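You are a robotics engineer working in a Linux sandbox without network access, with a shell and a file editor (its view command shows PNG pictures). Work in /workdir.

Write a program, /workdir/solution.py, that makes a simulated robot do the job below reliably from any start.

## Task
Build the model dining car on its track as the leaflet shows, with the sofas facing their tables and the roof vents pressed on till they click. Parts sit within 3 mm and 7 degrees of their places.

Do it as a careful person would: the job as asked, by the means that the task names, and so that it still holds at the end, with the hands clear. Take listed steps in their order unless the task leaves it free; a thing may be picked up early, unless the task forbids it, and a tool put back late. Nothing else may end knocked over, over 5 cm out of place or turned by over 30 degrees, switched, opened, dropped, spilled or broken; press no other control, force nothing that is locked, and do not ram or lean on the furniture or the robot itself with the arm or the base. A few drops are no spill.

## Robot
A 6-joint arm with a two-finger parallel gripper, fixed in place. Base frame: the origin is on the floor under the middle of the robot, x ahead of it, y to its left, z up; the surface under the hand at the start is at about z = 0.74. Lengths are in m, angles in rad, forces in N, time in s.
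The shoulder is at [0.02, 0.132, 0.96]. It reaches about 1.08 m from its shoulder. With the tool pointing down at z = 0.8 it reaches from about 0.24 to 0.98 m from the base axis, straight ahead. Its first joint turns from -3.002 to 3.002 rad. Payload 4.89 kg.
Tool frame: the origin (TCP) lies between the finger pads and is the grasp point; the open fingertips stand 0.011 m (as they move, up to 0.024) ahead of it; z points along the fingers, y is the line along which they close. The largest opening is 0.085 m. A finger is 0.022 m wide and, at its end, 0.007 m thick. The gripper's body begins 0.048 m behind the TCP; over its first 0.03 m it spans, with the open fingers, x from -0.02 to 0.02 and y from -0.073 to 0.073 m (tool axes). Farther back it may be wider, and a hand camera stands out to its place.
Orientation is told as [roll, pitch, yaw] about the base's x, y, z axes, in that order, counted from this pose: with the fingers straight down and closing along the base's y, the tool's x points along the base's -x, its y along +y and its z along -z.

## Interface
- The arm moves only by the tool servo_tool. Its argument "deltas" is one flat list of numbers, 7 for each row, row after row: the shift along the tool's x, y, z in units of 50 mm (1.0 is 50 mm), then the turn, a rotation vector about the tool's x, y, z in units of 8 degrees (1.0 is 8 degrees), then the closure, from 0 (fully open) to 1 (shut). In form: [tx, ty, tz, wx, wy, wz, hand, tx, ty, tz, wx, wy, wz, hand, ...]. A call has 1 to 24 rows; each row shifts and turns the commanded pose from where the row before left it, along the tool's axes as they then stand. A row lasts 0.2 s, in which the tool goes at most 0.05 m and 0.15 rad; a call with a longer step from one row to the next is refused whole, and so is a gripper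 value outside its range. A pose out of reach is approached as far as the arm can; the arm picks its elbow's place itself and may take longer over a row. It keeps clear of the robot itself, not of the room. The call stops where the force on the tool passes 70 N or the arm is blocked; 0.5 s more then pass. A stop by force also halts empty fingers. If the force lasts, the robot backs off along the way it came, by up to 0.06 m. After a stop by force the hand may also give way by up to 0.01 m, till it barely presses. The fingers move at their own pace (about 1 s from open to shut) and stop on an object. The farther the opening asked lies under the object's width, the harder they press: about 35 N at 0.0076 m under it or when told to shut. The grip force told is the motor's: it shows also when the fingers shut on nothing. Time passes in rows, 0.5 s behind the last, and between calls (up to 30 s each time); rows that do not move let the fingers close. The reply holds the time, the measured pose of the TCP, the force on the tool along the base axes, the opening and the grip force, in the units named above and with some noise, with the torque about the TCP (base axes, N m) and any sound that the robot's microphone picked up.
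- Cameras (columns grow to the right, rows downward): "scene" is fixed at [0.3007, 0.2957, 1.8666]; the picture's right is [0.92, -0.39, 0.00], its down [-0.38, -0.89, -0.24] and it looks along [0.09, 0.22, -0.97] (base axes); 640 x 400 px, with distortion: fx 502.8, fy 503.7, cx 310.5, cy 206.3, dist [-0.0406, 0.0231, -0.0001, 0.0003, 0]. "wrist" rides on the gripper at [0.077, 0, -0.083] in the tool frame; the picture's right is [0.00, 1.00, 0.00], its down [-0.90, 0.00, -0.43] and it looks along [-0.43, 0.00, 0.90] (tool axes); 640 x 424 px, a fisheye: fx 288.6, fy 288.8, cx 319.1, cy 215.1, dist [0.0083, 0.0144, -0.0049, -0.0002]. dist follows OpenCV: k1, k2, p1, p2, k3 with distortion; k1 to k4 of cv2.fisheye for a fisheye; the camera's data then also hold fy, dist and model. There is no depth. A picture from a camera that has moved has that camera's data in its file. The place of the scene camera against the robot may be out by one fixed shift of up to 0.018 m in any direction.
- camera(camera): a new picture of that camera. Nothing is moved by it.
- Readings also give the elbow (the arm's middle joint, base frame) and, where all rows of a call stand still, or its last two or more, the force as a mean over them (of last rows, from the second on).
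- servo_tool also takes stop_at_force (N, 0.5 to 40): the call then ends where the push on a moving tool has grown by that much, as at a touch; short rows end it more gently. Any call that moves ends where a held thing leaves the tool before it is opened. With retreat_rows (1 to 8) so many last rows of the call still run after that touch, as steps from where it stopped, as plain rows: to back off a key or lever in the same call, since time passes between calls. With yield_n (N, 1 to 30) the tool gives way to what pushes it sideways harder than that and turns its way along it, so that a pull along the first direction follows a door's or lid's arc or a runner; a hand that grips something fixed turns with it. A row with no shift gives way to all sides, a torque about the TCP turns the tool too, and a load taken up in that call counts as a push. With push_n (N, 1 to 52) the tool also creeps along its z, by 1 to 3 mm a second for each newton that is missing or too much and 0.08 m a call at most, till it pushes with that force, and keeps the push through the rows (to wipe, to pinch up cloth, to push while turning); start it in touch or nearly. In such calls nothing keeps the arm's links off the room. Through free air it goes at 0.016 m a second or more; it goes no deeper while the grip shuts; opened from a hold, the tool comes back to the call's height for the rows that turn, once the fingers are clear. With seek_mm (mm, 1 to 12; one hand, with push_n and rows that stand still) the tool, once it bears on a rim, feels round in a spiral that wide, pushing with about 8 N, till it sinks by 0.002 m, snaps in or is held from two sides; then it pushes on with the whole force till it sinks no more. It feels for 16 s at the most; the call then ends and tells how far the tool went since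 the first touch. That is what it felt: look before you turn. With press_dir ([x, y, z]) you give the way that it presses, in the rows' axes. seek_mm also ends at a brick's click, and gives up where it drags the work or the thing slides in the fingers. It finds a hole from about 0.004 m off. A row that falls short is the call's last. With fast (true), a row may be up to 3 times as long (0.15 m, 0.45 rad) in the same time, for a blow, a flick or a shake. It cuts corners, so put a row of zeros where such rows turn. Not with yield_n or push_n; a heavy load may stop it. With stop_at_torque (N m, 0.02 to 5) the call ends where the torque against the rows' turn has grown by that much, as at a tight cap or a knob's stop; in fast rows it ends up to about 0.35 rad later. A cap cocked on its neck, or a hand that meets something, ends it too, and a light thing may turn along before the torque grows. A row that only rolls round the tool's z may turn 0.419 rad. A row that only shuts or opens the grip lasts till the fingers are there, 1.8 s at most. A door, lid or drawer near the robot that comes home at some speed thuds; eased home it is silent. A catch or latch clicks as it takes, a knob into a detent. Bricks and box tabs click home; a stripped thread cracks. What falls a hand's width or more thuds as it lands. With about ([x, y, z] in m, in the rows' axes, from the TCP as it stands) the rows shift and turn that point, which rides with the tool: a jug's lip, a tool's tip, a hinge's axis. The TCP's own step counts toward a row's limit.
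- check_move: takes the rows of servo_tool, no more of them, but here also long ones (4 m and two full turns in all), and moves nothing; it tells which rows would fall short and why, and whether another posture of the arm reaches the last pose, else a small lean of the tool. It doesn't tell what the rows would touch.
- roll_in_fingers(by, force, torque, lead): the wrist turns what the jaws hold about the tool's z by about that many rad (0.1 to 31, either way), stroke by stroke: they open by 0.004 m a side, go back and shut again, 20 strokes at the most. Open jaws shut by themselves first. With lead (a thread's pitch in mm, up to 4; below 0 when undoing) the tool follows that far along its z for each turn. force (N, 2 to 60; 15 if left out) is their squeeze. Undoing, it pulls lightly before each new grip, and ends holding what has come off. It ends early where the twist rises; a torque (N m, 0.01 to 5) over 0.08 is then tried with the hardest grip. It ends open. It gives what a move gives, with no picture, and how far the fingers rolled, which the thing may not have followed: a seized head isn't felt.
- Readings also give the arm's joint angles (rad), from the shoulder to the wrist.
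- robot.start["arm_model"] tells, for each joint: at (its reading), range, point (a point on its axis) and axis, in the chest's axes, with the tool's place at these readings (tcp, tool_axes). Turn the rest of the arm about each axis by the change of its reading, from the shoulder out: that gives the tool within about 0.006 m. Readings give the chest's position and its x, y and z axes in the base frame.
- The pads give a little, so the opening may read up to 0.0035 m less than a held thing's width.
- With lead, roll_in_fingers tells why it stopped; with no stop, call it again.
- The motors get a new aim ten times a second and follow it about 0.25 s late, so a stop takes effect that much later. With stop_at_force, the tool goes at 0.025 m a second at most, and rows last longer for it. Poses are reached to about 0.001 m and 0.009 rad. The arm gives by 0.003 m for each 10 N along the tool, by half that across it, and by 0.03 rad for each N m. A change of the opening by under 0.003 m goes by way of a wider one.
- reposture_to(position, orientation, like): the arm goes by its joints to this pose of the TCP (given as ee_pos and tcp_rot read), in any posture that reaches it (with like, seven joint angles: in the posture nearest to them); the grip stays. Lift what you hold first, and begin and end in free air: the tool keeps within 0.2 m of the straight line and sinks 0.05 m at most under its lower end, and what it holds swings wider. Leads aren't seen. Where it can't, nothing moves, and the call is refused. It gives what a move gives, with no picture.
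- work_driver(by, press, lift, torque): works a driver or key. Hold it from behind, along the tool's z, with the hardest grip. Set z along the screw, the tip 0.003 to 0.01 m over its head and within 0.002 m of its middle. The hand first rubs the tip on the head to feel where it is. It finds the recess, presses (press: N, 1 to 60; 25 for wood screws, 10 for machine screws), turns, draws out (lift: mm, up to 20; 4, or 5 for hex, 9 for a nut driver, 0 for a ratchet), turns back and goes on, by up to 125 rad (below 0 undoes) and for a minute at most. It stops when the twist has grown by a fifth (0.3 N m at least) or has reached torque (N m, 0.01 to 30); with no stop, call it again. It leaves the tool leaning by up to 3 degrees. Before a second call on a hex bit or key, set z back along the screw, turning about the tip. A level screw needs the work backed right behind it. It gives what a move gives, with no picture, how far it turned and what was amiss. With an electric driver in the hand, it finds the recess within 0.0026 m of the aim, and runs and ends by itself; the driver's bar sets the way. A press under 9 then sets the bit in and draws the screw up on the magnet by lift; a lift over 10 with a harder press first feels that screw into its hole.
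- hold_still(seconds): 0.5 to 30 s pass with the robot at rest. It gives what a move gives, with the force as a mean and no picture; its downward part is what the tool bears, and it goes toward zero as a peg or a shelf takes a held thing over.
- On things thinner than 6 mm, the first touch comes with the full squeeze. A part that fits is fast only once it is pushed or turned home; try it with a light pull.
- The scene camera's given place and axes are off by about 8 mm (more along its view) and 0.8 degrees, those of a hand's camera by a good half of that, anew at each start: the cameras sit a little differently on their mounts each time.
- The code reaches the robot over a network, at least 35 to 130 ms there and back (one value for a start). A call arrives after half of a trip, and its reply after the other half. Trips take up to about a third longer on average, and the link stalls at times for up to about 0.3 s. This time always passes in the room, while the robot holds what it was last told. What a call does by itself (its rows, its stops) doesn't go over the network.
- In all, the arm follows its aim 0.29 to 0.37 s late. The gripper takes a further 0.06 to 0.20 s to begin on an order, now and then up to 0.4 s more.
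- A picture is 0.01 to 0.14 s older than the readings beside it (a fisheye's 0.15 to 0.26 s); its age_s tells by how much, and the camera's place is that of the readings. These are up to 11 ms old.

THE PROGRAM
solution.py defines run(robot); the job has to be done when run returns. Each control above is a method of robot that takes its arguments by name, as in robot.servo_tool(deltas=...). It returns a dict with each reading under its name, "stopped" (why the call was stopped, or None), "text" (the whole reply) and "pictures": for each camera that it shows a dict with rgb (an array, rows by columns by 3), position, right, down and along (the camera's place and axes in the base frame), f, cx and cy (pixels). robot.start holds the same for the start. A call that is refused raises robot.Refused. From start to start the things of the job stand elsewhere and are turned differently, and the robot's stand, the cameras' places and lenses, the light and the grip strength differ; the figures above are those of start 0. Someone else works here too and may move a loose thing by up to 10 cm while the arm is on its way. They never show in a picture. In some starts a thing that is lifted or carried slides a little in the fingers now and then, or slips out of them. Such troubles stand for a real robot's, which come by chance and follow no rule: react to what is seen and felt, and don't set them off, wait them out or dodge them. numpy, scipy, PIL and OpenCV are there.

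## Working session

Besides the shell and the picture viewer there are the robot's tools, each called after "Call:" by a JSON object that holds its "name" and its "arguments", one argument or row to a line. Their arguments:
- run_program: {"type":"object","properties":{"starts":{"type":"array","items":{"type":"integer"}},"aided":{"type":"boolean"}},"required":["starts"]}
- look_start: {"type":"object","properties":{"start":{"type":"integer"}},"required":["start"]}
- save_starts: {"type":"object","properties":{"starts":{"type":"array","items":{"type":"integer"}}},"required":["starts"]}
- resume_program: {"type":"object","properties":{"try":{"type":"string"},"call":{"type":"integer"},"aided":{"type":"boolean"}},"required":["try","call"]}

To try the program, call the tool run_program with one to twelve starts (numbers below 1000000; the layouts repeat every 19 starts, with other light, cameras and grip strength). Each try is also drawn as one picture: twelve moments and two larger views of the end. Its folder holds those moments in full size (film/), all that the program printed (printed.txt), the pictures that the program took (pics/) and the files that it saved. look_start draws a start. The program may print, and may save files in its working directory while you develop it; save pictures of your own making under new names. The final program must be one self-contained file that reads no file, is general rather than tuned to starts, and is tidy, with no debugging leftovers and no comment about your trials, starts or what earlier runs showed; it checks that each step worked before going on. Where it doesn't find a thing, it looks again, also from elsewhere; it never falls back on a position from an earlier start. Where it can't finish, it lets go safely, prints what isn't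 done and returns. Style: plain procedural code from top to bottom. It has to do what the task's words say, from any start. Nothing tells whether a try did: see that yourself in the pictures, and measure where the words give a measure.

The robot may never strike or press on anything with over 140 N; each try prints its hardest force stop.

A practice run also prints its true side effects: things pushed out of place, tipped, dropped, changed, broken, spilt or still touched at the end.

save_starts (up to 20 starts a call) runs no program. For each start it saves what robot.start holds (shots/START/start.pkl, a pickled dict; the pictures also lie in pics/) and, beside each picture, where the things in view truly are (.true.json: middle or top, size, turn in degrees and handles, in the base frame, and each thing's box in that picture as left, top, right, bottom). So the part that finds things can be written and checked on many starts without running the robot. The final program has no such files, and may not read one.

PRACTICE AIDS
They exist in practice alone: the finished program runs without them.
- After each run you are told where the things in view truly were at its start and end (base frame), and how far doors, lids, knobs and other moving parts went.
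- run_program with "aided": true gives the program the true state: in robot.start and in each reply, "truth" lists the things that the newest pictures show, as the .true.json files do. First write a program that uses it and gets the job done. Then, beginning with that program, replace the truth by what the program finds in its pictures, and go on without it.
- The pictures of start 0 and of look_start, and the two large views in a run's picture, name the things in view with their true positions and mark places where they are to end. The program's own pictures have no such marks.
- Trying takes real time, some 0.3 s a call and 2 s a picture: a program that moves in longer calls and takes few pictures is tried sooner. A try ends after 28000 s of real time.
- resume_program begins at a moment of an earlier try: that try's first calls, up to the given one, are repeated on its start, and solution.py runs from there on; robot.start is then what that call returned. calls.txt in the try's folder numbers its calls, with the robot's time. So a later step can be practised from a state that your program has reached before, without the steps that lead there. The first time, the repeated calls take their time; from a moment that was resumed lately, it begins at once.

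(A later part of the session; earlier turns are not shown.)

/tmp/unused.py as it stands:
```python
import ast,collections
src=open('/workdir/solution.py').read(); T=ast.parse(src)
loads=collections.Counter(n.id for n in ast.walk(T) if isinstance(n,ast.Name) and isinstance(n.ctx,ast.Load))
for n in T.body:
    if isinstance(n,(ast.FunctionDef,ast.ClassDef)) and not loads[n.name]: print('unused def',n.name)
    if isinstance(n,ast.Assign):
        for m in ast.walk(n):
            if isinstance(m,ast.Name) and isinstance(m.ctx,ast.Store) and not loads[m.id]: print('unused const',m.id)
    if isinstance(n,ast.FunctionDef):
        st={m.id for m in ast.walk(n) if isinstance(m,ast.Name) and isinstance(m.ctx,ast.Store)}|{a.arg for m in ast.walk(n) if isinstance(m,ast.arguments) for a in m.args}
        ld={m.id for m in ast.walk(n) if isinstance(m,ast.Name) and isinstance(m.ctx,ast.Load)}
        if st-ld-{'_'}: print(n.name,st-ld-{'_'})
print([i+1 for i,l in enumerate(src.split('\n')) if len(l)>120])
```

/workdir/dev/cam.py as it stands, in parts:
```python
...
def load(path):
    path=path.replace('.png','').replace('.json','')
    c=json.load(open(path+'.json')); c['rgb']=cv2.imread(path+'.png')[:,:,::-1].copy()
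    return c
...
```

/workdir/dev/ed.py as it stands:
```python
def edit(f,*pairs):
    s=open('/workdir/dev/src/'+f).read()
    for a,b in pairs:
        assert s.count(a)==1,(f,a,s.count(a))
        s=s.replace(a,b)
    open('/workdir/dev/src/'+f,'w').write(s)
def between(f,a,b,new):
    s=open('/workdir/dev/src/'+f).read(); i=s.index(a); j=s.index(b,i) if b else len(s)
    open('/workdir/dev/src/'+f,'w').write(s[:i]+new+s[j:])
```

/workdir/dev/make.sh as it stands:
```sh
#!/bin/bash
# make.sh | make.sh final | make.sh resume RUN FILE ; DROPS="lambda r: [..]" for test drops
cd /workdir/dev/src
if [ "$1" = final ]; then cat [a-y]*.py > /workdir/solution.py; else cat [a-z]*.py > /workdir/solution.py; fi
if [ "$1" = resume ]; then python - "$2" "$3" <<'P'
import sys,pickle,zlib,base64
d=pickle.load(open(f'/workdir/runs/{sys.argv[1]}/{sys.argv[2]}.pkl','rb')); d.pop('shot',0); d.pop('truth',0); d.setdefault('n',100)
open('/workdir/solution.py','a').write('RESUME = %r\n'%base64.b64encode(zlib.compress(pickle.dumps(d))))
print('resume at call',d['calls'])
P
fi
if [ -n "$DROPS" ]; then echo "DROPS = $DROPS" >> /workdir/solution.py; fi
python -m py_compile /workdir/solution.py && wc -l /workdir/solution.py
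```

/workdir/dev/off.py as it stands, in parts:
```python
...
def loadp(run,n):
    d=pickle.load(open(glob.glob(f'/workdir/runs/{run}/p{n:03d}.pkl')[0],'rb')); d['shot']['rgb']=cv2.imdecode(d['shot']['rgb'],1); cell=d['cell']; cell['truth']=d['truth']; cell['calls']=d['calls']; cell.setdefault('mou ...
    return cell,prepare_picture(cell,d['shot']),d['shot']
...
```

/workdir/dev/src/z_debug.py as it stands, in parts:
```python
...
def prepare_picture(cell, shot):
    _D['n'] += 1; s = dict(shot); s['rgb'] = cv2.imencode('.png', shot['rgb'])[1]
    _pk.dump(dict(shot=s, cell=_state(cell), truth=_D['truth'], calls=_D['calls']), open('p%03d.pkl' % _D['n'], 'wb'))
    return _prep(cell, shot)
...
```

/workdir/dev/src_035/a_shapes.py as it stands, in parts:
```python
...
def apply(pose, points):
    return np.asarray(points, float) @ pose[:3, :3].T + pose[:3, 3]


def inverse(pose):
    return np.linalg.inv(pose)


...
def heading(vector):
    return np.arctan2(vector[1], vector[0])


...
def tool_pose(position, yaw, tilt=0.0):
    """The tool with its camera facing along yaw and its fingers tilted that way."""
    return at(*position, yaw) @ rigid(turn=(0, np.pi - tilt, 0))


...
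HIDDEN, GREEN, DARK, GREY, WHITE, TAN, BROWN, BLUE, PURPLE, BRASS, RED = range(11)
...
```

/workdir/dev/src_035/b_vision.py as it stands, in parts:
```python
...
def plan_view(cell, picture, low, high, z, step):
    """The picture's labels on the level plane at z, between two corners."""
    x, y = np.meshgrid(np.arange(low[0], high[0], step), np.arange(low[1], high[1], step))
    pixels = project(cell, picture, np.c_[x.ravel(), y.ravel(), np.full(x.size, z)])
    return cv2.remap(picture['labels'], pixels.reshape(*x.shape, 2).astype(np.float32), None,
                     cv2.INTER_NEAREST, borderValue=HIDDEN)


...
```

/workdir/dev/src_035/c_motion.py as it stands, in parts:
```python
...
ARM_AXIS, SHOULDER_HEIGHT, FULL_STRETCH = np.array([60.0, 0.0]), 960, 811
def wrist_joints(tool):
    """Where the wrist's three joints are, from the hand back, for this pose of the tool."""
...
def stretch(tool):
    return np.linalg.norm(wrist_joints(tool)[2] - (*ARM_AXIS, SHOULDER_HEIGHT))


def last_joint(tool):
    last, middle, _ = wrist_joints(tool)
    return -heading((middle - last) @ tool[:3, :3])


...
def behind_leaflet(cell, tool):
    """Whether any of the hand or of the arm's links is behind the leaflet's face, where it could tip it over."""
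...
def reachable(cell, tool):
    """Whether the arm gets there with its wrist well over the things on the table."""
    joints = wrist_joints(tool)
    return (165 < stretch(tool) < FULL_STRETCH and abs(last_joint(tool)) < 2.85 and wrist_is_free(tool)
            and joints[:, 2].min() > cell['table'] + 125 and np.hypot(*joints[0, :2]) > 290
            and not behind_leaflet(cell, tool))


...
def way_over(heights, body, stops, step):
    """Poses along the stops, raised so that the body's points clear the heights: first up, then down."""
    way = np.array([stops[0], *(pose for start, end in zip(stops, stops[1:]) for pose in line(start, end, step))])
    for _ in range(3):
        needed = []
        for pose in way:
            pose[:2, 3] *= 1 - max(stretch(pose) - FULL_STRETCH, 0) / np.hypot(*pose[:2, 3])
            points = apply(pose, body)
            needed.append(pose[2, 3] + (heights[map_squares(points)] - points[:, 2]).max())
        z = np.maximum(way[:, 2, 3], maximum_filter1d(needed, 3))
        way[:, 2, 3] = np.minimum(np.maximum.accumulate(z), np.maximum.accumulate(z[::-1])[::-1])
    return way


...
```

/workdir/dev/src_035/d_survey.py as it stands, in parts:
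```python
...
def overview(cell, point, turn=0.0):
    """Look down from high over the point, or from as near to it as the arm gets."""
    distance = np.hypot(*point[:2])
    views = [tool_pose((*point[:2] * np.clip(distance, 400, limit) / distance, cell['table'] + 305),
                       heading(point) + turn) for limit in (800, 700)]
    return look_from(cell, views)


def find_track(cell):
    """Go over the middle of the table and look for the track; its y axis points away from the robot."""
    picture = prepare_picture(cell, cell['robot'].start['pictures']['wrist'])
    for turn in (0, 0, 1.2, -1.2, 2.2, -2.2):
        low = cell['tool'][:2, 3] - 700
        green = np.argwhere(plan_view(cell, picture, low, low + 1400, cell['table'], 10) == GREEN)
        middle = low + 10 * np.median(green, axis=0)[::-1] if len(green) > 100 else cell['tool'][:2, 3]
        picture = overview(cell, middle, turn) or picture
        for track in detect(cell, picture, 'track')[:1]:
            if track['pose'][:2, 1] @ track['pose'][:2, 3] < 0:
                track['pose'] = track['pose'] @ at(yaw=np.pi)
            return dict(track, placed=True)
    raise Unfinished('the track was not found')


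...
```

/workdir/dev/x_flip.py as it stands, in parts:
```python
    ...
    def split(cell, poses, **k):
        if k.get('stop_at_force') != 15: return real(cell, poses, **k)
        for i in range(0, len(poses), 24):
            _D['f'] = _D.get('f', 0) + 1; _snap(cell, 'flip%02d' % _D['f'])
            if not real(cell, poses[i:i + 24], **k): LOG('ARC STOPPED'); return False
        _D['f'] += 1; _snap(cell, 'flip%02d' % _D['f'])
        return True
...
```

```bash
cd /workdir; cp -r dev/src dev/src_036; cat > /tmp/e3.py <<'E'
exec(open('/workdir/dev/ed.py').read())
edit('c_motion.py',('''def last_joint(tool):''','''def elbow_crowding(tool):
    """By how much the elbow leans back too far towards the robot's right, where it would meet the robot's body."""
    wrist, reach = wrist_joints(tool)[2] - (*ARM_AXIS, SHOULDER_HEIGHT), stretch(tool)
    rise = np.arcsin(wrist[2] / reach) + np.arccos(min((425 ** 2 + reach ** 2 - 392 ** 2) / (850 * reach), 1))
    return max(425 * max(-np.cos(rise), 0) * np.sin(heading(wrist)) - 80, 0)


def last_joint(tool):'''),
("and not behind_leaflet(cell, tool))","and not elbow_crowding(tool) and not behind_leaflet(cell, tool))"),
("""            pose[:2, 3] *= 1 - max(stretch(pose) - FULL_STRETCH, 0) / np.hypot(*pose[:2, 3])
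""","""            outward = 1.2 * elbow_crowding(pose) - max(stretch(pose) - FULL_STRETCH, 0)
            pose[:2, 3] *= 1 + outward / np.hypot(*pose[:2, 3])
"""))
edit('d_survey.py',("""np.clip(distance, 400, limit) / distance, cell['table'] + 305),
                       heading(point) + turn) for limit in (800, 700)]""","""np.clip(distance, *limits) / distance, cell['table'] + 305),
                       heading(point) + turn) for limits in ((400, 800), (460, 700))]"""))
between('d_survey.py','def find_track','        for track in detect','''def middle_of_parts(cell, picture):
    """The middle of the coloured parts that the picture shows on the green table, else the point under the hand."""
    low = cell['tool'][:2, 3] - 700
    labels = plan_view(cell, picture, low, low + 1400, cell['table'], 4)
    table = cv2.morphologyEx((labels == GREEN).astype(np.uint8), cv2.MORPH_CLOSE, np.ones((25, 25)), borderValue=0)
    parts = np.argwhere(np.isin(labels, [TAN, BLUE, PURPLE, RED]) & (table > 0))
    return low + 4 * np.median(parts, axis=0)[::-1] if len(parts) > 30 else cell['tool'][:2, 3]


def find_track(cell):
    """Go over the middle of the parts and look for the track; its y axis points away from the robot."""
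    picture = prepare_picture(cell, cell['robot'].start['pictures']['wrist'])
    for turn in (0, 0, 1.2, -1.2, 2.2, -2.2):
        picture = overview(cell, middle_of_parts(cell, picture), turn) or picture
''')
E
python /tmp/e3.py; cat > /tmp/ft2.py <<'E'
exec(open('/workdir/dev/off.py').read())
import re
tracks={}
for f in sorted(glob.glob('/workdir/runs/03*/s00.pkl')): tracks[int(f.split('start')[1].split('/')[0])%19]=pickle.load(open(f,'rb'))['cell']['track']['pose']
runs={int(f.split('start')[1].split('/')[0]):f.split('/')[-2] for f in sorted(glob.glob('/workdir/runs/0[23]*/p001.pkl'))}
out=[]
for s,run in sorted(runs.items()):
    o=[]
    for n in (1,2) if s!=103 else range(1,8):
        try: c,p,_=loadp(run,n)
        except Exception as e: continue
        o.append('%d,%d'%tuple(apply(inverse(tracks[s%19]),(*middle_of_parts(c,p),0))[:2]))
    out.append('%d:'%s+'>'.join(o))
print('  '.join(out))
# the elbow model against the probe
r=np.radians; bad=0
for l in open('/workdir/runs/037_start105/log.txt'):
    if not l.startswith('MAP'): continue
    _,h,z,t,rest=l.split(' ',4); m=re.search(r'\(row (\d+): (.{12})',rest); h,z,t=float(h),float(z),float(t)
    lim=490-10*int(m[1]) if m else 0
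    mine=next((d for d in range(480,240,-10) if not reachable(dict(table=740,things=[]),tool_pose((d*np.cos(r(h)),d*np.sin(r(h)),z),r(h)-.2+t))),0)
    if mine<lim or t==0 and z in(780,1050): print(h,z,t,'true',lim,'model',mine)
E
OMP_NUM_THREADS=1 python /tmp/ft2.py
```

```text
2:114,-71>-57,9  3:38,-100>-145,20  4:-87,-21>-141,-5  5:-10,-65>-96,-35  6:-74,-39>-293,124  7:-102,-25>-264,91  8:-152,-52>-332,137  9:-331,96>-321,119  11:-246,90>-316,112  12:54,-58>1,-52  15:-250,91>-320,106  18:-83,-12>-261,117  19:-95,-27>-207,67  20:46,-44>-172,-1  21:-135,-12>-334,107  22:-92,-1>13,-97  24:36,-79>-60,3  28:-92,-31>-225,101  29:-257,94>-363,113  32:-114,-42>-276,71  33:-286,62>-358,111  35:20,-93>-234,80  36:12,-101>-244,19  37:27,-49>-17,-41  39:0,-20>0,-22  40:-158,14>-327,114  41:34,-89>-148,16  42:-159,-80>-298,121  43:42,-74>-14,-49  44:111,-70>76,0  45:-79,-49>-254,82  46:-46,-64>-94,-50  47:-253,105>-335,117  48:124,-79>43,-4  49:-100,-38>-310,126  50:-77,-82>-250,81  51:-1,-54>-62,-53  52:-77,-69>-342,114  53:-30,-60>-142,-8  54:11,-86>-213,86  55:-72,-108>-72,4  56:70,-46>60,2  57:-50,-68>-200,67  58:-19,-26>-163,26  59:57,-62>8,0  60:42,-109>-74,-8  61:-144,-63>-299,119  62:-202,58>-299,103  68:-166,16>-336,113  69:-82,-56>-253,89  70:-84,-71>-302,100  71:-39,-61>-108,-25  72:-135,-6>-322,95  73:15,-100>-424,79  74:-83,1>-95,1  75:25,-44>-22,-32  76:75,-61>11,-33  77:-11,-14>-315,132  78:-132,-31>-321,113  79:48,-99>-95,12  80:-151,-54>-297,106  81:89,-64>49,-18  82:23,-72>-178,68  83:-180,-17>-305,103  84:-30,-64>-78,-59  85:-211,-55>-324,122  86:-78,-64>-347,132  87:-95,-58>-319,117  96:44,-122>-316,133  97:-249,93>-313,115  98:335,-100>-279,131  99:-156,-58>-300,108  100:-157,11>-303,99  101:21,-60>-103,38  102:-110,-32>-299,88  103:-148,-145>-342,132>-350,137>-502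,-36>-85,-137>-115,-131>-402,26  104:-234,105>-317,123  105:-256,91>-355,126  106:-158,-3>-333,109
-40.0 780.0 0.0 true 310 model 320
-40.0 1050.0 0.0 true 0 model 290
-20.0 780.0 0.0 true 320 model 340
-20.0 1050.0 0.0 true 0 model 290
0.0 780.0 0.0 true 320 model 340
0.0 1050.0 0.0 true 0 model 290
20.0 780.0 0.0 true 320 model 340
20.0 1050.0 0.0 true 0 model 290
40.0 780.0 0.0 true 310 model 320
40.0 1050.0 0.0 true 0 model 330
60.0 780.0 0.0 true 290 model 310
60.0 1050.0 0.0 true 400 model 420
80.0 780.0 0.0 true 270 model 290
80.0 1050.0 0.0 true 380 model 420
100.0 780.0 0.0 true 250 model 290
100.0 1050.0 0.0 true 400 model 400
```

```bash
cd /workdir; unset DROPS; dev/make.sh final; python /tmp/unused.py; wc -l solution.py; python -c "import ast;ast.parse(open('solution.py').read());print('ok')"; ls dev/src; ls runs | tail -5; diff -r dev/src dev/src_036
```

```text
1848 /workdir/solution.py
unused def run
[]
1848 solution.py
ok
a_shapes.py
b_vision.py
c_motion.py
d_survey.py
d_tumbled.py
e_grasp.py
f_build.py
y_main.py
z_debug.py
036_start96
036_start97
036_start98
036_start99
037_start105
diff -r dev/src/c_motion.py dev/src_036/c_motion.py
21,27d20
< def elbow_crowding(tool):
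<     """By how much the elbow leans back too far towards the robot's right, where it would meet the robot's body."""
<     wrist, reach = wrist_joints(tool)[2] - (*ARM_AXIS, SHOULDER_HEIGHT), stretch(tool)
<     rise = np.arcsin(wrist[2] / reach) + np.arccos(min((425 ** 2 + reach ** 2 - 392 ** 2) / (850 * reach), 1))
<     return max(425 * max(-np.cos(rise), 0) * np.sin(heading(wrist)) - 80, 0)
< 
< 
61c54
<             and not elbow_crowding(tool) and not behind_leaflet(cell, tool))
---
>             and not behind_leaflet(cell, tool))
197,198c190
<             outward = 1.2 * elbow_crowding(pose) - max(stretch(pose) - FULL_STRETCH, 0)
<             pose[:2, 3] *= 1 + outward / np.hypot(*pose[:2, 3])
---
>             pose[:2, 3] *= 1 - max(stretch(pose) - FULL_STRETCH, 0) / np.hypot(*pose[:2, 3])
diff -r dev/src/d_survey.py dev/src_036/d_survey.py
142,143c142,143
<     views = [tool_pose((*point[:2] * np.clip(distance, *limits) / distance, cell['table'] + 305),
<                        heading(point) + turn) for limits in ((400, 800), (460, 700))]
---
>     views = [tool_pose((*point[:2] * np.clip(distance, 400, limit) / distance, cell['table'] + 305),
>                        heading(point) + turn) for limit in (800, 700)]
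147,155d146
< def middle_of_parts(cell, picture):
<     """The middle of the coloured parts that the picture shows on the green table, else the point under the hand."""
<     low = cell['tool'][:2, 3] - 700
<     labels = plan_view(cell, picture, low, low + 1400, cell['table'], 4)
<     table = cv2.morphologyEx((labels == GREEN).astype(np.uint8), cv2.MORPH_CLOSE, np.ones((25, 25)), borderValue=0)
<     parts = np.argwhere(np.isin(labels, [TAN, BLUE, PURPLE, RED]) & (table > 0))
<     return low + 4 * np.median(parts, axis=0)[::-1] if len(parts) > 30 else cell['tool'][:2, 3]
< 
< 
157c148
<     """Go over the middle of the parts and look for the track; its y axis points away from the robot."""
---
>     """Go over the middle of the table and look for the track; its y axis points away from the robot."""
160c151,154
<         picture = overview(cell, middle_of_parts(cell, picture), turn) or picture
---
>         low = cell['tool'][:2, 3] - 700
>         green = np.argwhere(plan_view(cell, picture, low, low + 1400, cell['table'], 10) == GREEN)
>         middle = low + 10 * np.median(green, axis=0)[::-1] if len(green) > 100 else cell['tool'][:2, 3]
>         picture = overview(cell, middle, turn) or picture
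```

```bash
cd /workdir; cp -r dev/src dev/src_038; cp solution.py dev/solution_038.py; md5sum solution.py
```

```text
ec7a4fca5af60ad6cb6bf0a88dcc1d89  solution.py
```

Call:
{"name": "run_program", "arguments": {
  "starts": [1012,1013,1014,1015,1016,1017,1018,1019,1020,1021,1022,1023]
}}

```text
start 1012: the program ran to its end; ended at 1218 s after 603 calls; force stops 0; side effects: none; picture: runs/038_start1012/film.png
truly, at the start (base frame, m): bogie middle [0.203, 0.705, 0.755], turned 166.0 degrees; bogie middle [0.664, 0.283, 0.755], turned 64.0 degrees; carriage floor middle [0.311, 0.449, 0.781], turned 148.0 degrees; model sofa middle [0.065, 0.73, 0.754], turned 52.0 degrees; model sofa middle [0.008, 0.707, 0.754], turned -94.0 degrees; model sofa middle [0.589, 0.359, 0.754], turned -92.0 degrees; model sofa middle [0.772, 0.19, 0.754], turned -174.0 degrees; model table middle [0.398, 0.87, 0.75], turned -32.0 degrees; model table middle [0.121, 0.749, 0.75], turned 53.0 degrees; model counter middle [0.168, 0.646, 0.759], turned 52.0 degrees; carriage end middle [0.695, 0.385, 0.765], turned -76.0 degrees; carriage end middle [0.527, 0.209, 0.765], turned 84.0 degrees; window wall middle [0.234, 0.834, 0.771], turned -49.0 degrees; window wall middle [0.272, 0.867, 0.771], turned -49.0 degrees; carriage roof middle [0.518, 0.585, 0.748], turned -44.0 degrees; roof vent middle [0.589, 0.621, 0.747], turned -35.0 degrees
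truly, at the end (base frame, m): carriage floor middle [0.4, 0.54, 0.824], turned 135.0 degrees; carriage end middle [0.499, 0.442, 0.818], turned -46.0 degrees; carriage end middle [0.302, 0.639, 0.818], turned 133.0 degrees; window wall middle [0.383, 0.524, 0.818], turned -45.0 degrees; carriage roof middle [0.399, 0.54, 0.85], turned -45.0 degrees; roof vent middle [0.304, 0.638, 0.866], turned -110.0 degrees; roof vent middle [0.497, 0.443, 0.866], turned -15.0 degrees; track plinth middle [0.4, 0.541, 0.756], turned -45.0 degrees; slotted rack middle [0.253, 0.851, 0.75], turned -49.0 degrees; leaflet middle [0.655, 0.769, 0.873], turned -42.0 degrees
The sofa: it slipped out of the fingers.
The dining car is built.

start 1013: the program ran to its end; ended at 879 s after 426 calls; force stops 0; side effects: none; picture: runs/038_start1013/film.png
truly, at the start (base frame, m): bogie middle [0.139, 0.509, 0.755], turned -67.0 degrees; bogie middle [0.397, 0.172, 0.755], turned 51.0 degrees; carriage floor middle [0.289, 0.36, 0.781], turned -44.0 degrees; model sofa middle [0.236, 0.615, 0.754], turned -96.0 degrees; model sofa middle [0.171, 0.627, 0.754], turned -43.0 degrees; model sofa middle [0.508, 0.138, 0.754], turned -85.0 degrees; model sofa middle [0.682, 0.208, 0.754], turned -141.0 degrees; model table middle [0.171, 0.37, 0.75], turned -155.0 degrees; model table middle [-0.029, 0.576, 0.75], turned 128.0 degrees; model counter middle [0.143, 0.694, 0.759], turned -16.0 degrees; carriage end middle [0.598, 0.266, 0.765], turned -68.0 degrees; carriage end middle [0.622, 0.095, 0.765], turned 165.0 degrees; window wall middle [0.216, 0.757, 0.771], turned -44.0 degrees; window wall middle [0.251, 0.793, 0.771], turned -44.0 degrees;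 carriage roof middle [0.477, 0.504, 0.748], turned -38.0 degrees; roof vent middle [0.522, 0.225, 0.747], turned 61.0 degrees
truly, at the end (base frame, m): carriage floor middle [0.366, 0.435, 0.824], turned -45.0 degrees; carriage end middle [0.464, 0.336, 0.818], turned -45.0 degrees; carriage end middle [0.267, 0.534, 0.818], turned 135.0 degrees; window wall middle [0.348, 0.419, 0.818], turned -45.0 degrees; carriage roof middle [0.365, 0.435, 0.85], turned -45.0 degrees; roof vent middle [0.463, 0.337, 0.866], turned -168.0 degrees; roof vent middle [0.268, 0.532, 0.866], turned -168.0 degrees; track plinth middle [0.364, 0.435, 0.756], turned -45.0 degrees; slotted rack middle [0.234, 0.775, 0.75], turned -44.0 degrees; leaflet middle [0.656, 0.631, 0.873], turned -40.0 degrees
The sofa: it could not be taken.
The dining car is built.

start 1014: the program ran to its end; ended at 991 s after 484 calls; force stops 0; side effects: none; picture: runs/038_start1014/film.png
truly, at the start (base frame, m): bogie middle [0.154, 0.586, 0.755], turned -92.0 degrees; bogie middle [0.511, 0.247, 0.755], turned 162.0 degrees; carriage floor middle [0.35, 0.421, 0.781], turned -45.0 degrees; model sofa middle [0.246, 0.668, 0.754], turned -71.0 degrees; model sofa middle [0.029, 0.713, 0.754], turned -76.0 degrees; model sofa middle [0.382, 0.302, 0.754], turned 35.0 degrees; model sofa middle [0.63, 0.134, 0.754], turned -124.0 degrees; model table middle [0.399, 0.876, 0.75], turned -84.0 degrees; model table middle [0.305, 0.948, 0.75], turned -21.0 degrees; model counter middle [0.399, 0.664, 0.759], turned 161.0 degrees; carriage end middle [0.593, 0.333, 0.765], turned -93.0 degrees; carriage end middle [0.83, 0.435, 0.765], turned 95.0 degrees; window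 wall middle [0.251, 0.797, 0.771], turned -45.0 degrees; window wall middle [0.286, 0.832, 0.771], turned -45.0 degrees; carriage roof middle [0.596, 0.53, 0.748], turned 129.0 degrees; roof vent middle [0.698, 0.279, 0.747], turned 37.0 degrees
truly, at the end (base frame, m): carriage floor middle [0.435, 0.506, 0.824], turned -45.0 degrees; carriage end middle [0.533, 0.407, 0.818], turned -45.0 degrees; carriage end middle [0.336, 0.605, 0.818], turned 134.0 degrees; window wall middle [0.418, 0.489, 0.818], turned -45.0 degrees; carriage roof middle [0.434, 0.506, 0.85], turned 135.0 degrees; roof vent middle [0.532, 0.408, 0.866], turned 146.0 degrees; roof vent middle [0.338, 0.603, 0.866], turned 94.0 degrees; track plinth middle [0.435, 0.506, 0.756], turned -45.0 degrees; slotted rack middle [0.268, 0.814, 0.75], turned -45.0 degrees; leaflet middle [0.72, 0.708, 0.873], turned -38.0 degrees
The dining car is built.

start 1015: the program ran to its end; ended at 1026 s after 505 calls; force stops 0; side effects: none; picture: runs/038_start1015/film.png
truly, at the start (base frame, m): bogie middle [0.334, 0.638, 0.755], turned 154.0 degrees; bogie middle [0.664, 0.175, 0.755], turned 60.0 degrees; carriage floor middle [0.442, 0.37, 0.781], turned -48.0 degrees; model sofa middle [0.153, 0.8, 0.754], turned 116.0 degrees; model sofa middle [0.288, 0.763, 0.754], turned -143.0 degrees; model sofa middle [0.916, 0.35, 0.754], turned -16.0 degrees; model sofa middle [0.753, 0.33, 0.754], turned 64.0 degrees; model table middle [0.204, 0.623, 0.75], turned 168.0 degrees; model table middle [0.165, 0.584, 0.75], turned 53.0 degrees; model counter middle [0.281, 0.483, 0.759], turned -122.0 degrees; carriage end middle [0.79, 0.205, 0.765], turned -106.0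 degrees; carriage end middle [0.837, 0.385, 0.765], turned 169.0 degrees; window wall middle [0.363, 0.802, 0.771], turned -42.0 degrees; window wall middle [0.396, 0.839, 0.771], turned -42.0 degrees; carriage roof middle [0.656, 0.535, 0.748], turned -46.0 degrees; roof vent middle [0.718, 0.125, 0.747], turned 105.0 degrees
truly, at the end (base frame, m): carriage floor middle [0.541, 0.472, 0.824], turned -45.0 degrees; carriage end middle [0.442, 0.571, 0.818], turned 135.0 degrees; carriage end middle [0.64, 0.373, 0.818], turned -46.0 degrees; window wall middle [0.525, 0.456, 0.818], turned -45.0 degrees; carriage roof middle [0.541, 0.472, 0.85], turned -45.0 degrees; roof vent middle [0.444, 0.569, 0.866], turned 63.0 degrees; roof vent middle [0.638, 0.375, 0.866], turned -61.0 degrees; track plinth middle [0.541, 0.47, 0.756], turned -45.0 degrees; slotted rack middle [0.379, 0.821, 0.75], turned -42.0 degrees; leaflet middle [0.763, 0.691, 0.873], turned -47.0 degrees
The table: it could not be taken.
The table: it does not seem to sit right.
The dining car is built.

start 1016: the program ran to its end; ended at 1317 s after 631 calls; force stops 0; side effects: none; picture: runs/038_start1016/film.png
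truly, at the start (base frame, m): bogie middle [0.131, 0.547, 0.755], turned -155.0 degrees; bogie middle [0.628, 0.101, 0.755], turned 68.0 degrees; carriage floor middle [0.326, 0.291, 0.781], turned -43.0 degrees; model sofa middle [0.172, 0.485, 0.754], turned 77.0 degrees; model sofa middle [0.094, 0.747, 0.754], turned 50.0 degrees; model sofa middle [0.747, 0.28, 0.754], turned -4.0 degrees; model sofa middle [0.369, 0.363, 0.754], turned -88.0 degrees; model table middle [0.022, 0.63, 0.75], turned -80.0 degrees; model table middle [0.299, 0.446, 0.75], turned 102.0 degrees; model counter middle [0.356, 0.839, 0.759], turned 58.0 degrees; carriage end middle [0.841, 0.404, 0.765], turned -138.0 degrees; carriage end middle [0.717, 0.218, 0.765], turned -167.0 degrees; window wall middle [0.265, 0.727, 0.771], turned -43.0 degrees; window wall middle [0.299, 0.764, 0.771], turned -43.0 degrees; carriage roof middle [0.558, 0.466, 0.748], turned -43.0 degrees; roof vent middle [0.502, 0.113, 0.747], turned 104.0 degrees
truly, at the end (base frame, m): carriage floor middle [0.435, 0.435, 0.824], turned -45.0 degrees; carriage end middle [0.336, 0.533, 0.818], turned 134.0 degrees; window wall middle [0.418, 0.417, 0.818], turned -45.0 degrees; carriage roof middle [0.434, 0.435, 0.85], turned -45.0 degrees; roof vent middle [0.531, 0.337, 0.866], turned -118.0 degrees; roof vent middle [0.338, 0.533, 0.866], turned -29.0 degrees; track plinth middle [0.435, 0.435, 0.756], turned -45.0 degrees; slotted rack middle [0.282, 0.746, 0.75], turned -43.0 degrees; leaflet middle [0.58, 0.696, 0.873], turned -43.0 degrees
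The table: it slipped out of the fingers.
The sofa: it slipped out of the fingers.
The sofa: it slipped out of the fingers.
The sofa: it slipped out of the fingers.
The sofa: the arm did not get to where it had to go.
The sofa: it could not be taken.
The dining car is built.

start 1017: the program ran to its end; ended at 1150 s after 552 calls; force stops 0; side effects: none; picture: runs/038_start1017/film.png
truly, at the start (base frame, m): bogie middle [0.152, 0.445, 0.755], turned -53.0 degrees; bogie middle [0.539, 0.109, 0.755], turned -107.0 degrees; carriage floor middle [0.346, 0.302, 0.781], turned -50.0 degrees; model sofa middle [0.12, 0.644, 0.754], turned 82.0 degrees; model sofa middle [0.057, 0.492, 0.754], turned 4.0 degrees; model sofa middle [0.668, 0.01, 0.754], turned 133.0 degrees; model sofa middle [0.735, 0.238, 0.754], turned -65.0 degrees; model table middle [0.16, 0.585, 0.75], turned 77.0 degrees; model table middle [0.298, 0.238, 0.75], turned 51.0 degrees; model counter middle [0.061, 0.576, 0.759], turned 130.0 degrees; carriage end middle [0.655, 0.078, 0.765], turned 168.0 degrees; carriage end middle [0.678, 0.304, 0.765], turned 78.0 degrees; window wall middle [0.212, 0.722, 0.771], turned -41.0 degrees; window wall middle [0.245, 0.759, 0.771], turned -41.0 degrees; carriage roof middle [0.441, 0.513, 0.748], turned -46.0 degrees; roof vent middle [0.573, 0.375, 0.747], turned -151.0 degrees
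truly, at the end (base frame, m): carriage floor middle [0.4, 0.4, 0.824], turned -45.0 degrees; carriage end middle [0.499, 0.302, 0.818], turned -45.0 degrees; carriage end middle [0.3, 0.498, 0.818], turned 135.0 degrees; window wall middle [0.383, 0.384, 0.818], turned -44.0 degrees; carriage roof middle [0.4, 0.401, 0.85], turned -45.0 degrees; roof vent middle [0.302, 0.497, 0.866], turned 177.0 degrees; roof vent middle [0.498, 0.303, 0.866], turned -125.0 degrees; track plinth middle [0.4, 0.4, 0.756], turned -45.0 degrees; leaflet middle [0.622, 0.599, 0.873], turned -42.0 degrees
The floor: it slipped out of the fingers.
The floor: it could not be taken.
The sofa: it slipped out of the fingers.
The sofa: it slipped out of the fingers.
The vent: it slipped out of the fingers.
The dining car is built.

start 1018: the program ran to its end; ended at 922 s after 472 calls; force stops 0; side effects: none; picture: runs/038_start1018/film.png
truly, at the start (base frame, m): bogie middle [-0.013, 0.617, 0.755], turned 167.0 degrees; bogie middle [0.429, 0.19, 0.755], turned -57.0 degrees; carriage floor middle [0.252, 0.407, 0.781], turned -48.0 degrees; model sofa middle [0.106, 0.671, 0.754], turned 94.0 degrees; model sofa middle [0.186, 0.628, 0.754], turned 116.0 degrees; model sofa middle [0.706, 0.232, 0.754], turned -93.0 degrees; model sofa middle [0.621, 0.079, 0.754], turned 73.0 degrees; model table middle [0.385, 0.792, 0.75], turned 159.0 degrees; model table middle [0.115, 0.578, 0.75], turned 49.0 degrees; model counter middle [0.145, 0.405, 0.759], turned -101.0 degrees; carriage end middle [0.631, 0.259, 0.765], turned 62.0 degrees; carriage end middle [0.522, 0.14, 0.765], turned -31.0 degrees; window wall middle [0.198, 0.734, 0.771], turned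 -48.0 degrees; window wall middle [0.235, 0.767, 0.771], turned -48.0 degrees; carriage roof middle [0.517, 0.463, 0.748], turned -51.0 degrees; roof vent middle [0.472, 0.089, 0.747], turned -162.0 degrees
truly, at the end (base frame, m): carriage floor middle [0.365, 0.435, 0.824], turned -45.0 degrees; carriage end middle [0.464, 0.337, 0.818], turned -46.0 degrees; carriage end middle [0.267, 0.534, 0.818], turned 135.0 degrees; window wall middle [0.349, 0.418, 0.818], turned -45.0 degrees; carriage roof middle [0.365, 0.435, 0.85], turned -45.0 degrees; roof vent middle [0.462, 0.338, 0.866], turned -32.0 degrees; roof vent middle [0.268, 0.533, 0.866], turned -30.0 degrees; track plinth middle [0.364, 0.435, 0.756], turned -45.0 degrees; slotted rack middle [0.217, 0.75, 0.75], turned -48.0 degrees; leaflet middle [0.631, 0.617, 0.873], turned -41.0 degrees
The dining car is built.

start 1019: the program ran to its end; ended at 888 s after 430 calls; force stops 0; side effects: none; picture: runs/038_start1019/film.png
truly, at the start (base frame, m): bogie middle [0.179, 0.637, 0.755], turned -41.0 degrees; bogie middle [0.488, 0.336, 0.755], turned -126.0 degrees; carriage floor middle [0.354, 0.51, 0.781], turned -50.0 degrees; model sofa middle [0.288, 0.759, 0.754], turned 34.0 degrees; model sofa middle [0.19, 0.731, 0.754], turned -173.0 degrees; model sofa middle [0.333, 0.433, 0.754], turned 50.0 degrees; model sofa middle [0.701, 0.396, 0.754], turned 126.0 degrees; model table middle [0.184, 0.831, 0.75], turned -9.0 degrees; model table middle [0.499, 0.882, 0.75], turned 33.0 degrees; model counter middle [0.228, 0.504, 0.759], turned 76.0 degrees; carriage end middle [0.62, 0.396, 0.765], turned -26.0 degrees; carriage end middle [0.738,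 0.226, 0.765], turned -165.0 degrees; window wall middle [0.286, 0.849, 0.771], turned -45.0 degrees; window wall middle [0.322, 0.884, 0.771], turned -45.0 degrees; carriage roof middle [0.601, 0.595, 0.748], turned 139.0 degrees; roof vent middle [0.601, 0.266, 0.747], turned 31.0 degrees
truly, at the end (base frame, m): carriage floor middle [0.434, 0.577, 0.824], turned -45.0 degrees; carriage end middle [0.532, 0.478, 0.818], turned -45.0 degrees; carriage end middle [0.335, 0.675, 0.818], turned 135.0 degrees; window wall middle [0.417, 0.56, 0.818], turned -45.0 degrees; carriage roof middle [0.434, 0.576, 0.85], turned 135.0 degrees; roof vent middle [0.337, 0.674, 0.866], turned -11.0 degrees; roof vent middle [0.531, 0.48, 0.866], turned 115.0 degrees; track plinth middle [0.435, 0.576, 0.756], turned -45.0 degrees; slotted rack middle [0.304, 0.867, 0.75], turned -45.0 degrees; leaflet middle [0.735, 0.737, 0.873], turned -48.0 degrees
The dining car is built.

start 1020: the program ran to its end; ended at 898 s after 457 calls; force stops 0; side effects: none; picture: runs/038_start1020/film.png
truly, at the start (base frame, m): bogie middle [0.263, 0.636, 0.755], turned 112.0 degrees; bogie middle [0.785, 0.241, 0.755], turned 92.0 degrees; carriage floor middle [0.412, 0.435, 0.781], turned -45.0 degrees; model sofa middle [0.311, 0.43, 0.754], turned 11.0 degrees; model sofa middle [0.136, 0.728, 0.754], turned 80.0 degrees; model sofa middle [0.575, 0.213, 0.754], turned 112.0 degrees; model sofa middle [0.4, 0.35, 0.754], turned 35.0 degrees; model table middle [0.304, 0.709, 0.75], turned 108.0 degrees; model table middle [0.208, 0.548, 0.75], turned -154.0 degrees; model counter middle [0.168, 0.62, 0.759], turned 156.0 degrees; carriage end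 middle [0.826, 0.381, 0.765], turned -82.0 degrees; carriage end middle [0.702, 0.359, 0.765], turned -19.0 degrees; window wall middle [0.322, 0.799, 0.771], turned -47.0 degrees; window wall middle [0.359, 0.833, 0.771], turned -47.0 degrees; carriage roof middle [0.593, 0.577, 0.748], turned -42.0 degrees; roof vent middle [0.685, 0.232, 0.747], turned 31.0 degrees
truly, at the end (base frame, m): carriage floor middle [0.507, 0.506, 0.824], turned -45.0 degrees; carriage end middle [0.605, 0.407, 0.818], turned -45.0 degrees; carriage end middle [0.409, 0.604, 0.818], turned 135.0 degrees; window wall middle [0.491, 0.489, 0.818], turned -45.0 degrees; carriage roof middle [0.507, 0.505, 0.85], turned -45.0 degrees; roof vent middle [0.604, 0.408, 0.866], turned 164.0 degrees; roof vent middle [0.41, 0.603, 0.866], turned 14.0 degrees; track plinth middle [0.506, 0.506, 0.756], turned -45.0 degrees; leaflet middle [0.634, 0.769, 0.873], turned -46.0 degrees
The table: it slipped out of the fingers.
The dining car is built.

start 1021: the program ran to its end; ended at 1044 s after 540 calls; force stops 0; side effects: none; picture: runs/038_start1021/film.png
truly, at the start (base frame, m): bogie middle [0.165, 0.542, 0.755], turned -5.0 degrees; bogie middle [0.64, 0.163, 0.755], turned -31.0 degrees; carriage floor middle [0.368, 0.359, 0.781], turned -46.0 degrees; model sofa middle [0.244, 0.578, 0.754], turned -70.0 degrees; model sofa middle [0.065, 0.59, 0.754], turned -92.0 degrees; model sofa middle [0.794, 0.228, 0.754], turned -125.0 degrees; model sofa middle [0.372, 0.222, 0.754], turned 50.0 degrees; model table middle [0.171, 0.702, 0.75], turned -34.0 degrees; model table middle [0.386, 0.625, 0.75], turned 176.0 degrees; model counter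 middle [0.45, 0.765, 0.759], turned 85.0 degrees; carriage end middle [0.613, 0.297, 0.765], turned 153.0 degrees; carriage end middle [0.585, 0.048, 0.765], turned -5.0 degrees; window wall middle [0.24, 0.743, 0.771], turned -45.0 degrees; window wall middle [0.275, 0.778, 0.771], turned -45.0 degrees; carriage roof middle [0.555, 0.484, 0.748], turned -45.0 degrees; roof vent middle [0.557, 0.171, 0.747], turned -171.0 degrees
truly, at the end (base frame, m): carriage floor middle [0.436, 0.435, 0.824], turned -45.0 degrees; carriage end middle [0.534, 0.337, 0.818], turned -46.0 degrees; carriage end middle [0.337, 0.534, 0.818], turned 135.0 degrees; window wall middle [0.419, 0.419, 0.818], turned -45.0 degrees; carriage roof middle [0.435, 0.436, 0.85], turned -45.0 degrees; roof vent middle [0.533, 0.338, 0.866], turned 110.0 degrees; roof vent middle [0.339, 0.533, 0.866], turned -169.0 degrees; track plinth middle [0.435, 0.435, 0.756], turned -45.0 degrees; slotted rack middle [0.257, 0.76, 0.75], turned -45.0 degrees; leaflet middle [0.685, 0.625, 0.873], turned -30.0 degrees
The vent: it slipped out of the fingers.
The dining car is built.

start 1022: the program ran to its end; ended at 1027 s after 494 calls; force stops 0; side effects: none; picture: runs/038_start1022/film.png
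truly, at the start (base frame, m): bogie middle [0.23, 0.574, 0.755], turned -25.0 degrees; bogie middle [0.89, 0.394, 0.755], turned -156.0 degrees; carriage floor middle [0.426, 0.398, 0.781], turned 120.0 degrees; model sofa middle [0.21, 0.728, 0.754], turned 111.0 degrees; model sofa middle [0.481, 0.946, 0.754], turned -75.0 degrees; model sofa middle [0.692, 0.236, 0.754], turned -55.0 degrees; model sofa middle [0.678, 0.085, 0.754], turned 174.0 degrees; model table middle [0.469, 0.725, 0.75], turned -152.0 degrees; model table middle [0.294, 0.635, 0.75], turned -112.0 degrees; model counter middle [0.331, 0.675, 0.759], turned 60.0 degrees; carriage end middle [0.572, 0.209, 0.765], turned -145.0 degrees; carriage end middle [0.744, 0.298, 0.765], turned -61.0 degrees; window wall middle [0.3, 0.81, 0.771], turned -37.0 degrees; window wall middle [0.33, 0.85, 0.771], turned -37.0 degrees; carriage roof middle [0.65, 0.558, 0.748], turned -45.0 degrees; roof vent middle [0.678, 0.365, 0.747], turned 92.0 degrees
truly, at the end (base frame, m): bogie middle [0.585, 0.426, 0.776], turned -45.0 degrees; carriage floor middle [0.507, 0.506, 0.824], turned 135.0 degrees; carriage end middle [0.408, 0.605, 0.818], turned 135.0 degrees; carriage end middle [0.605, 0.408, 0.818], turned -45.0 degrees; window wall middle [0.49, 0.49, 0.818], turned -45.0 degrees; carriage roof middle [0.507, 0.506, 0.85], turned -45.0 degrees; roof vent middle [0.409, 0.603, 0.866], turned -77.0 degrees; roof vent middle [0.604, 0.409, 0.866], turned -65.0 degrees; track plinth middle [0.506, 0.506, 0.756], turned -45.0 degrees; leaflet middle [0.693, 0.778, 0.873], turned -47.0 degrees
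The sofa: it could not be taken.
The dining car is built.

start 1023: the program ran to its end; ended at 1255 s after 569 calls; force stops 0; side effects: none; picture: runs/038_start1023/film.png
truly, at the start (base frame, m): bogie middle [0.504, 0.443, 0.755], turned -97.0 degrees; bogie middle [0.443, -0.229, 0.755], turned -114.0 degrees; carriage floor middle [0.46, 0.08, 0.781], turned -85.0 degrees; model sofa middle [0.506, 0.347, 0.754], turned 115.0 degrees; model sofa middle [0.39, 0.27, 0.754], turned -40.0 degrees; model sofa middle [0.572, -0.31, 0.754], turned -51.0 degrees; model sofa middle [0.428, -0.134, 0.754], turned 70.0 degrees; model table middle [0.447, 0.355, 0.75], turned -164.0 degrees; model table middle [0.38, 0.075, 0.75], turned -127.0 degrees; model counter middle [0.438, 0.537, 0.759], turned -1.0 degrees; carriage end middle [0.483, -0.322, 0.765], turned 25.0 degrees; carriage end middle [0.635, -0.222, 0.765], turned -174.0 degrees; window wall middle [0.66, 0.394, 0.771], turned -86.0 degrees; window wall middle [0.709, 0.398, 0.771], turned -86.0 degrees; carriage roof middle [0.659, 0.057, 0.748], turned -91.0 degrees; roof vent middle [0.697, -0.14, 0.747], turned 70.0 degrees
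truly, at the end (base frame, m): carriage floor middle [0.566, 0.099, 0.824], turned -90.0 degrees; carriage end middle [0.567, -0.04, 0.818], turned -90.0 degrees; carriage end middle [0.566, 0.239, 0.818], turned 91.0 degrees; window wall middle [0.543, 0.098, 0.818], turned -90.0 degrees; carriage roof middle [0.567, 0.1, 0.85], turned -90.0 degrees; roof vent middle [0.566, -0.038, 0.866], turned -170.0 degrees; roof vent middle [0.566, 0.237, 0.866], turned 87.0 degrees; track plinth middle [0.565, 0.1, 0.756], turned -90.0 degrees; leaflet middle [0.894, 0.099, 0.873], turned -96.0 degrees
The bogie: it slipped out of the fingers.
The end: it slipped out of the fingers.
The roof: it slipped out of the fingers.
The dining car is built.
```

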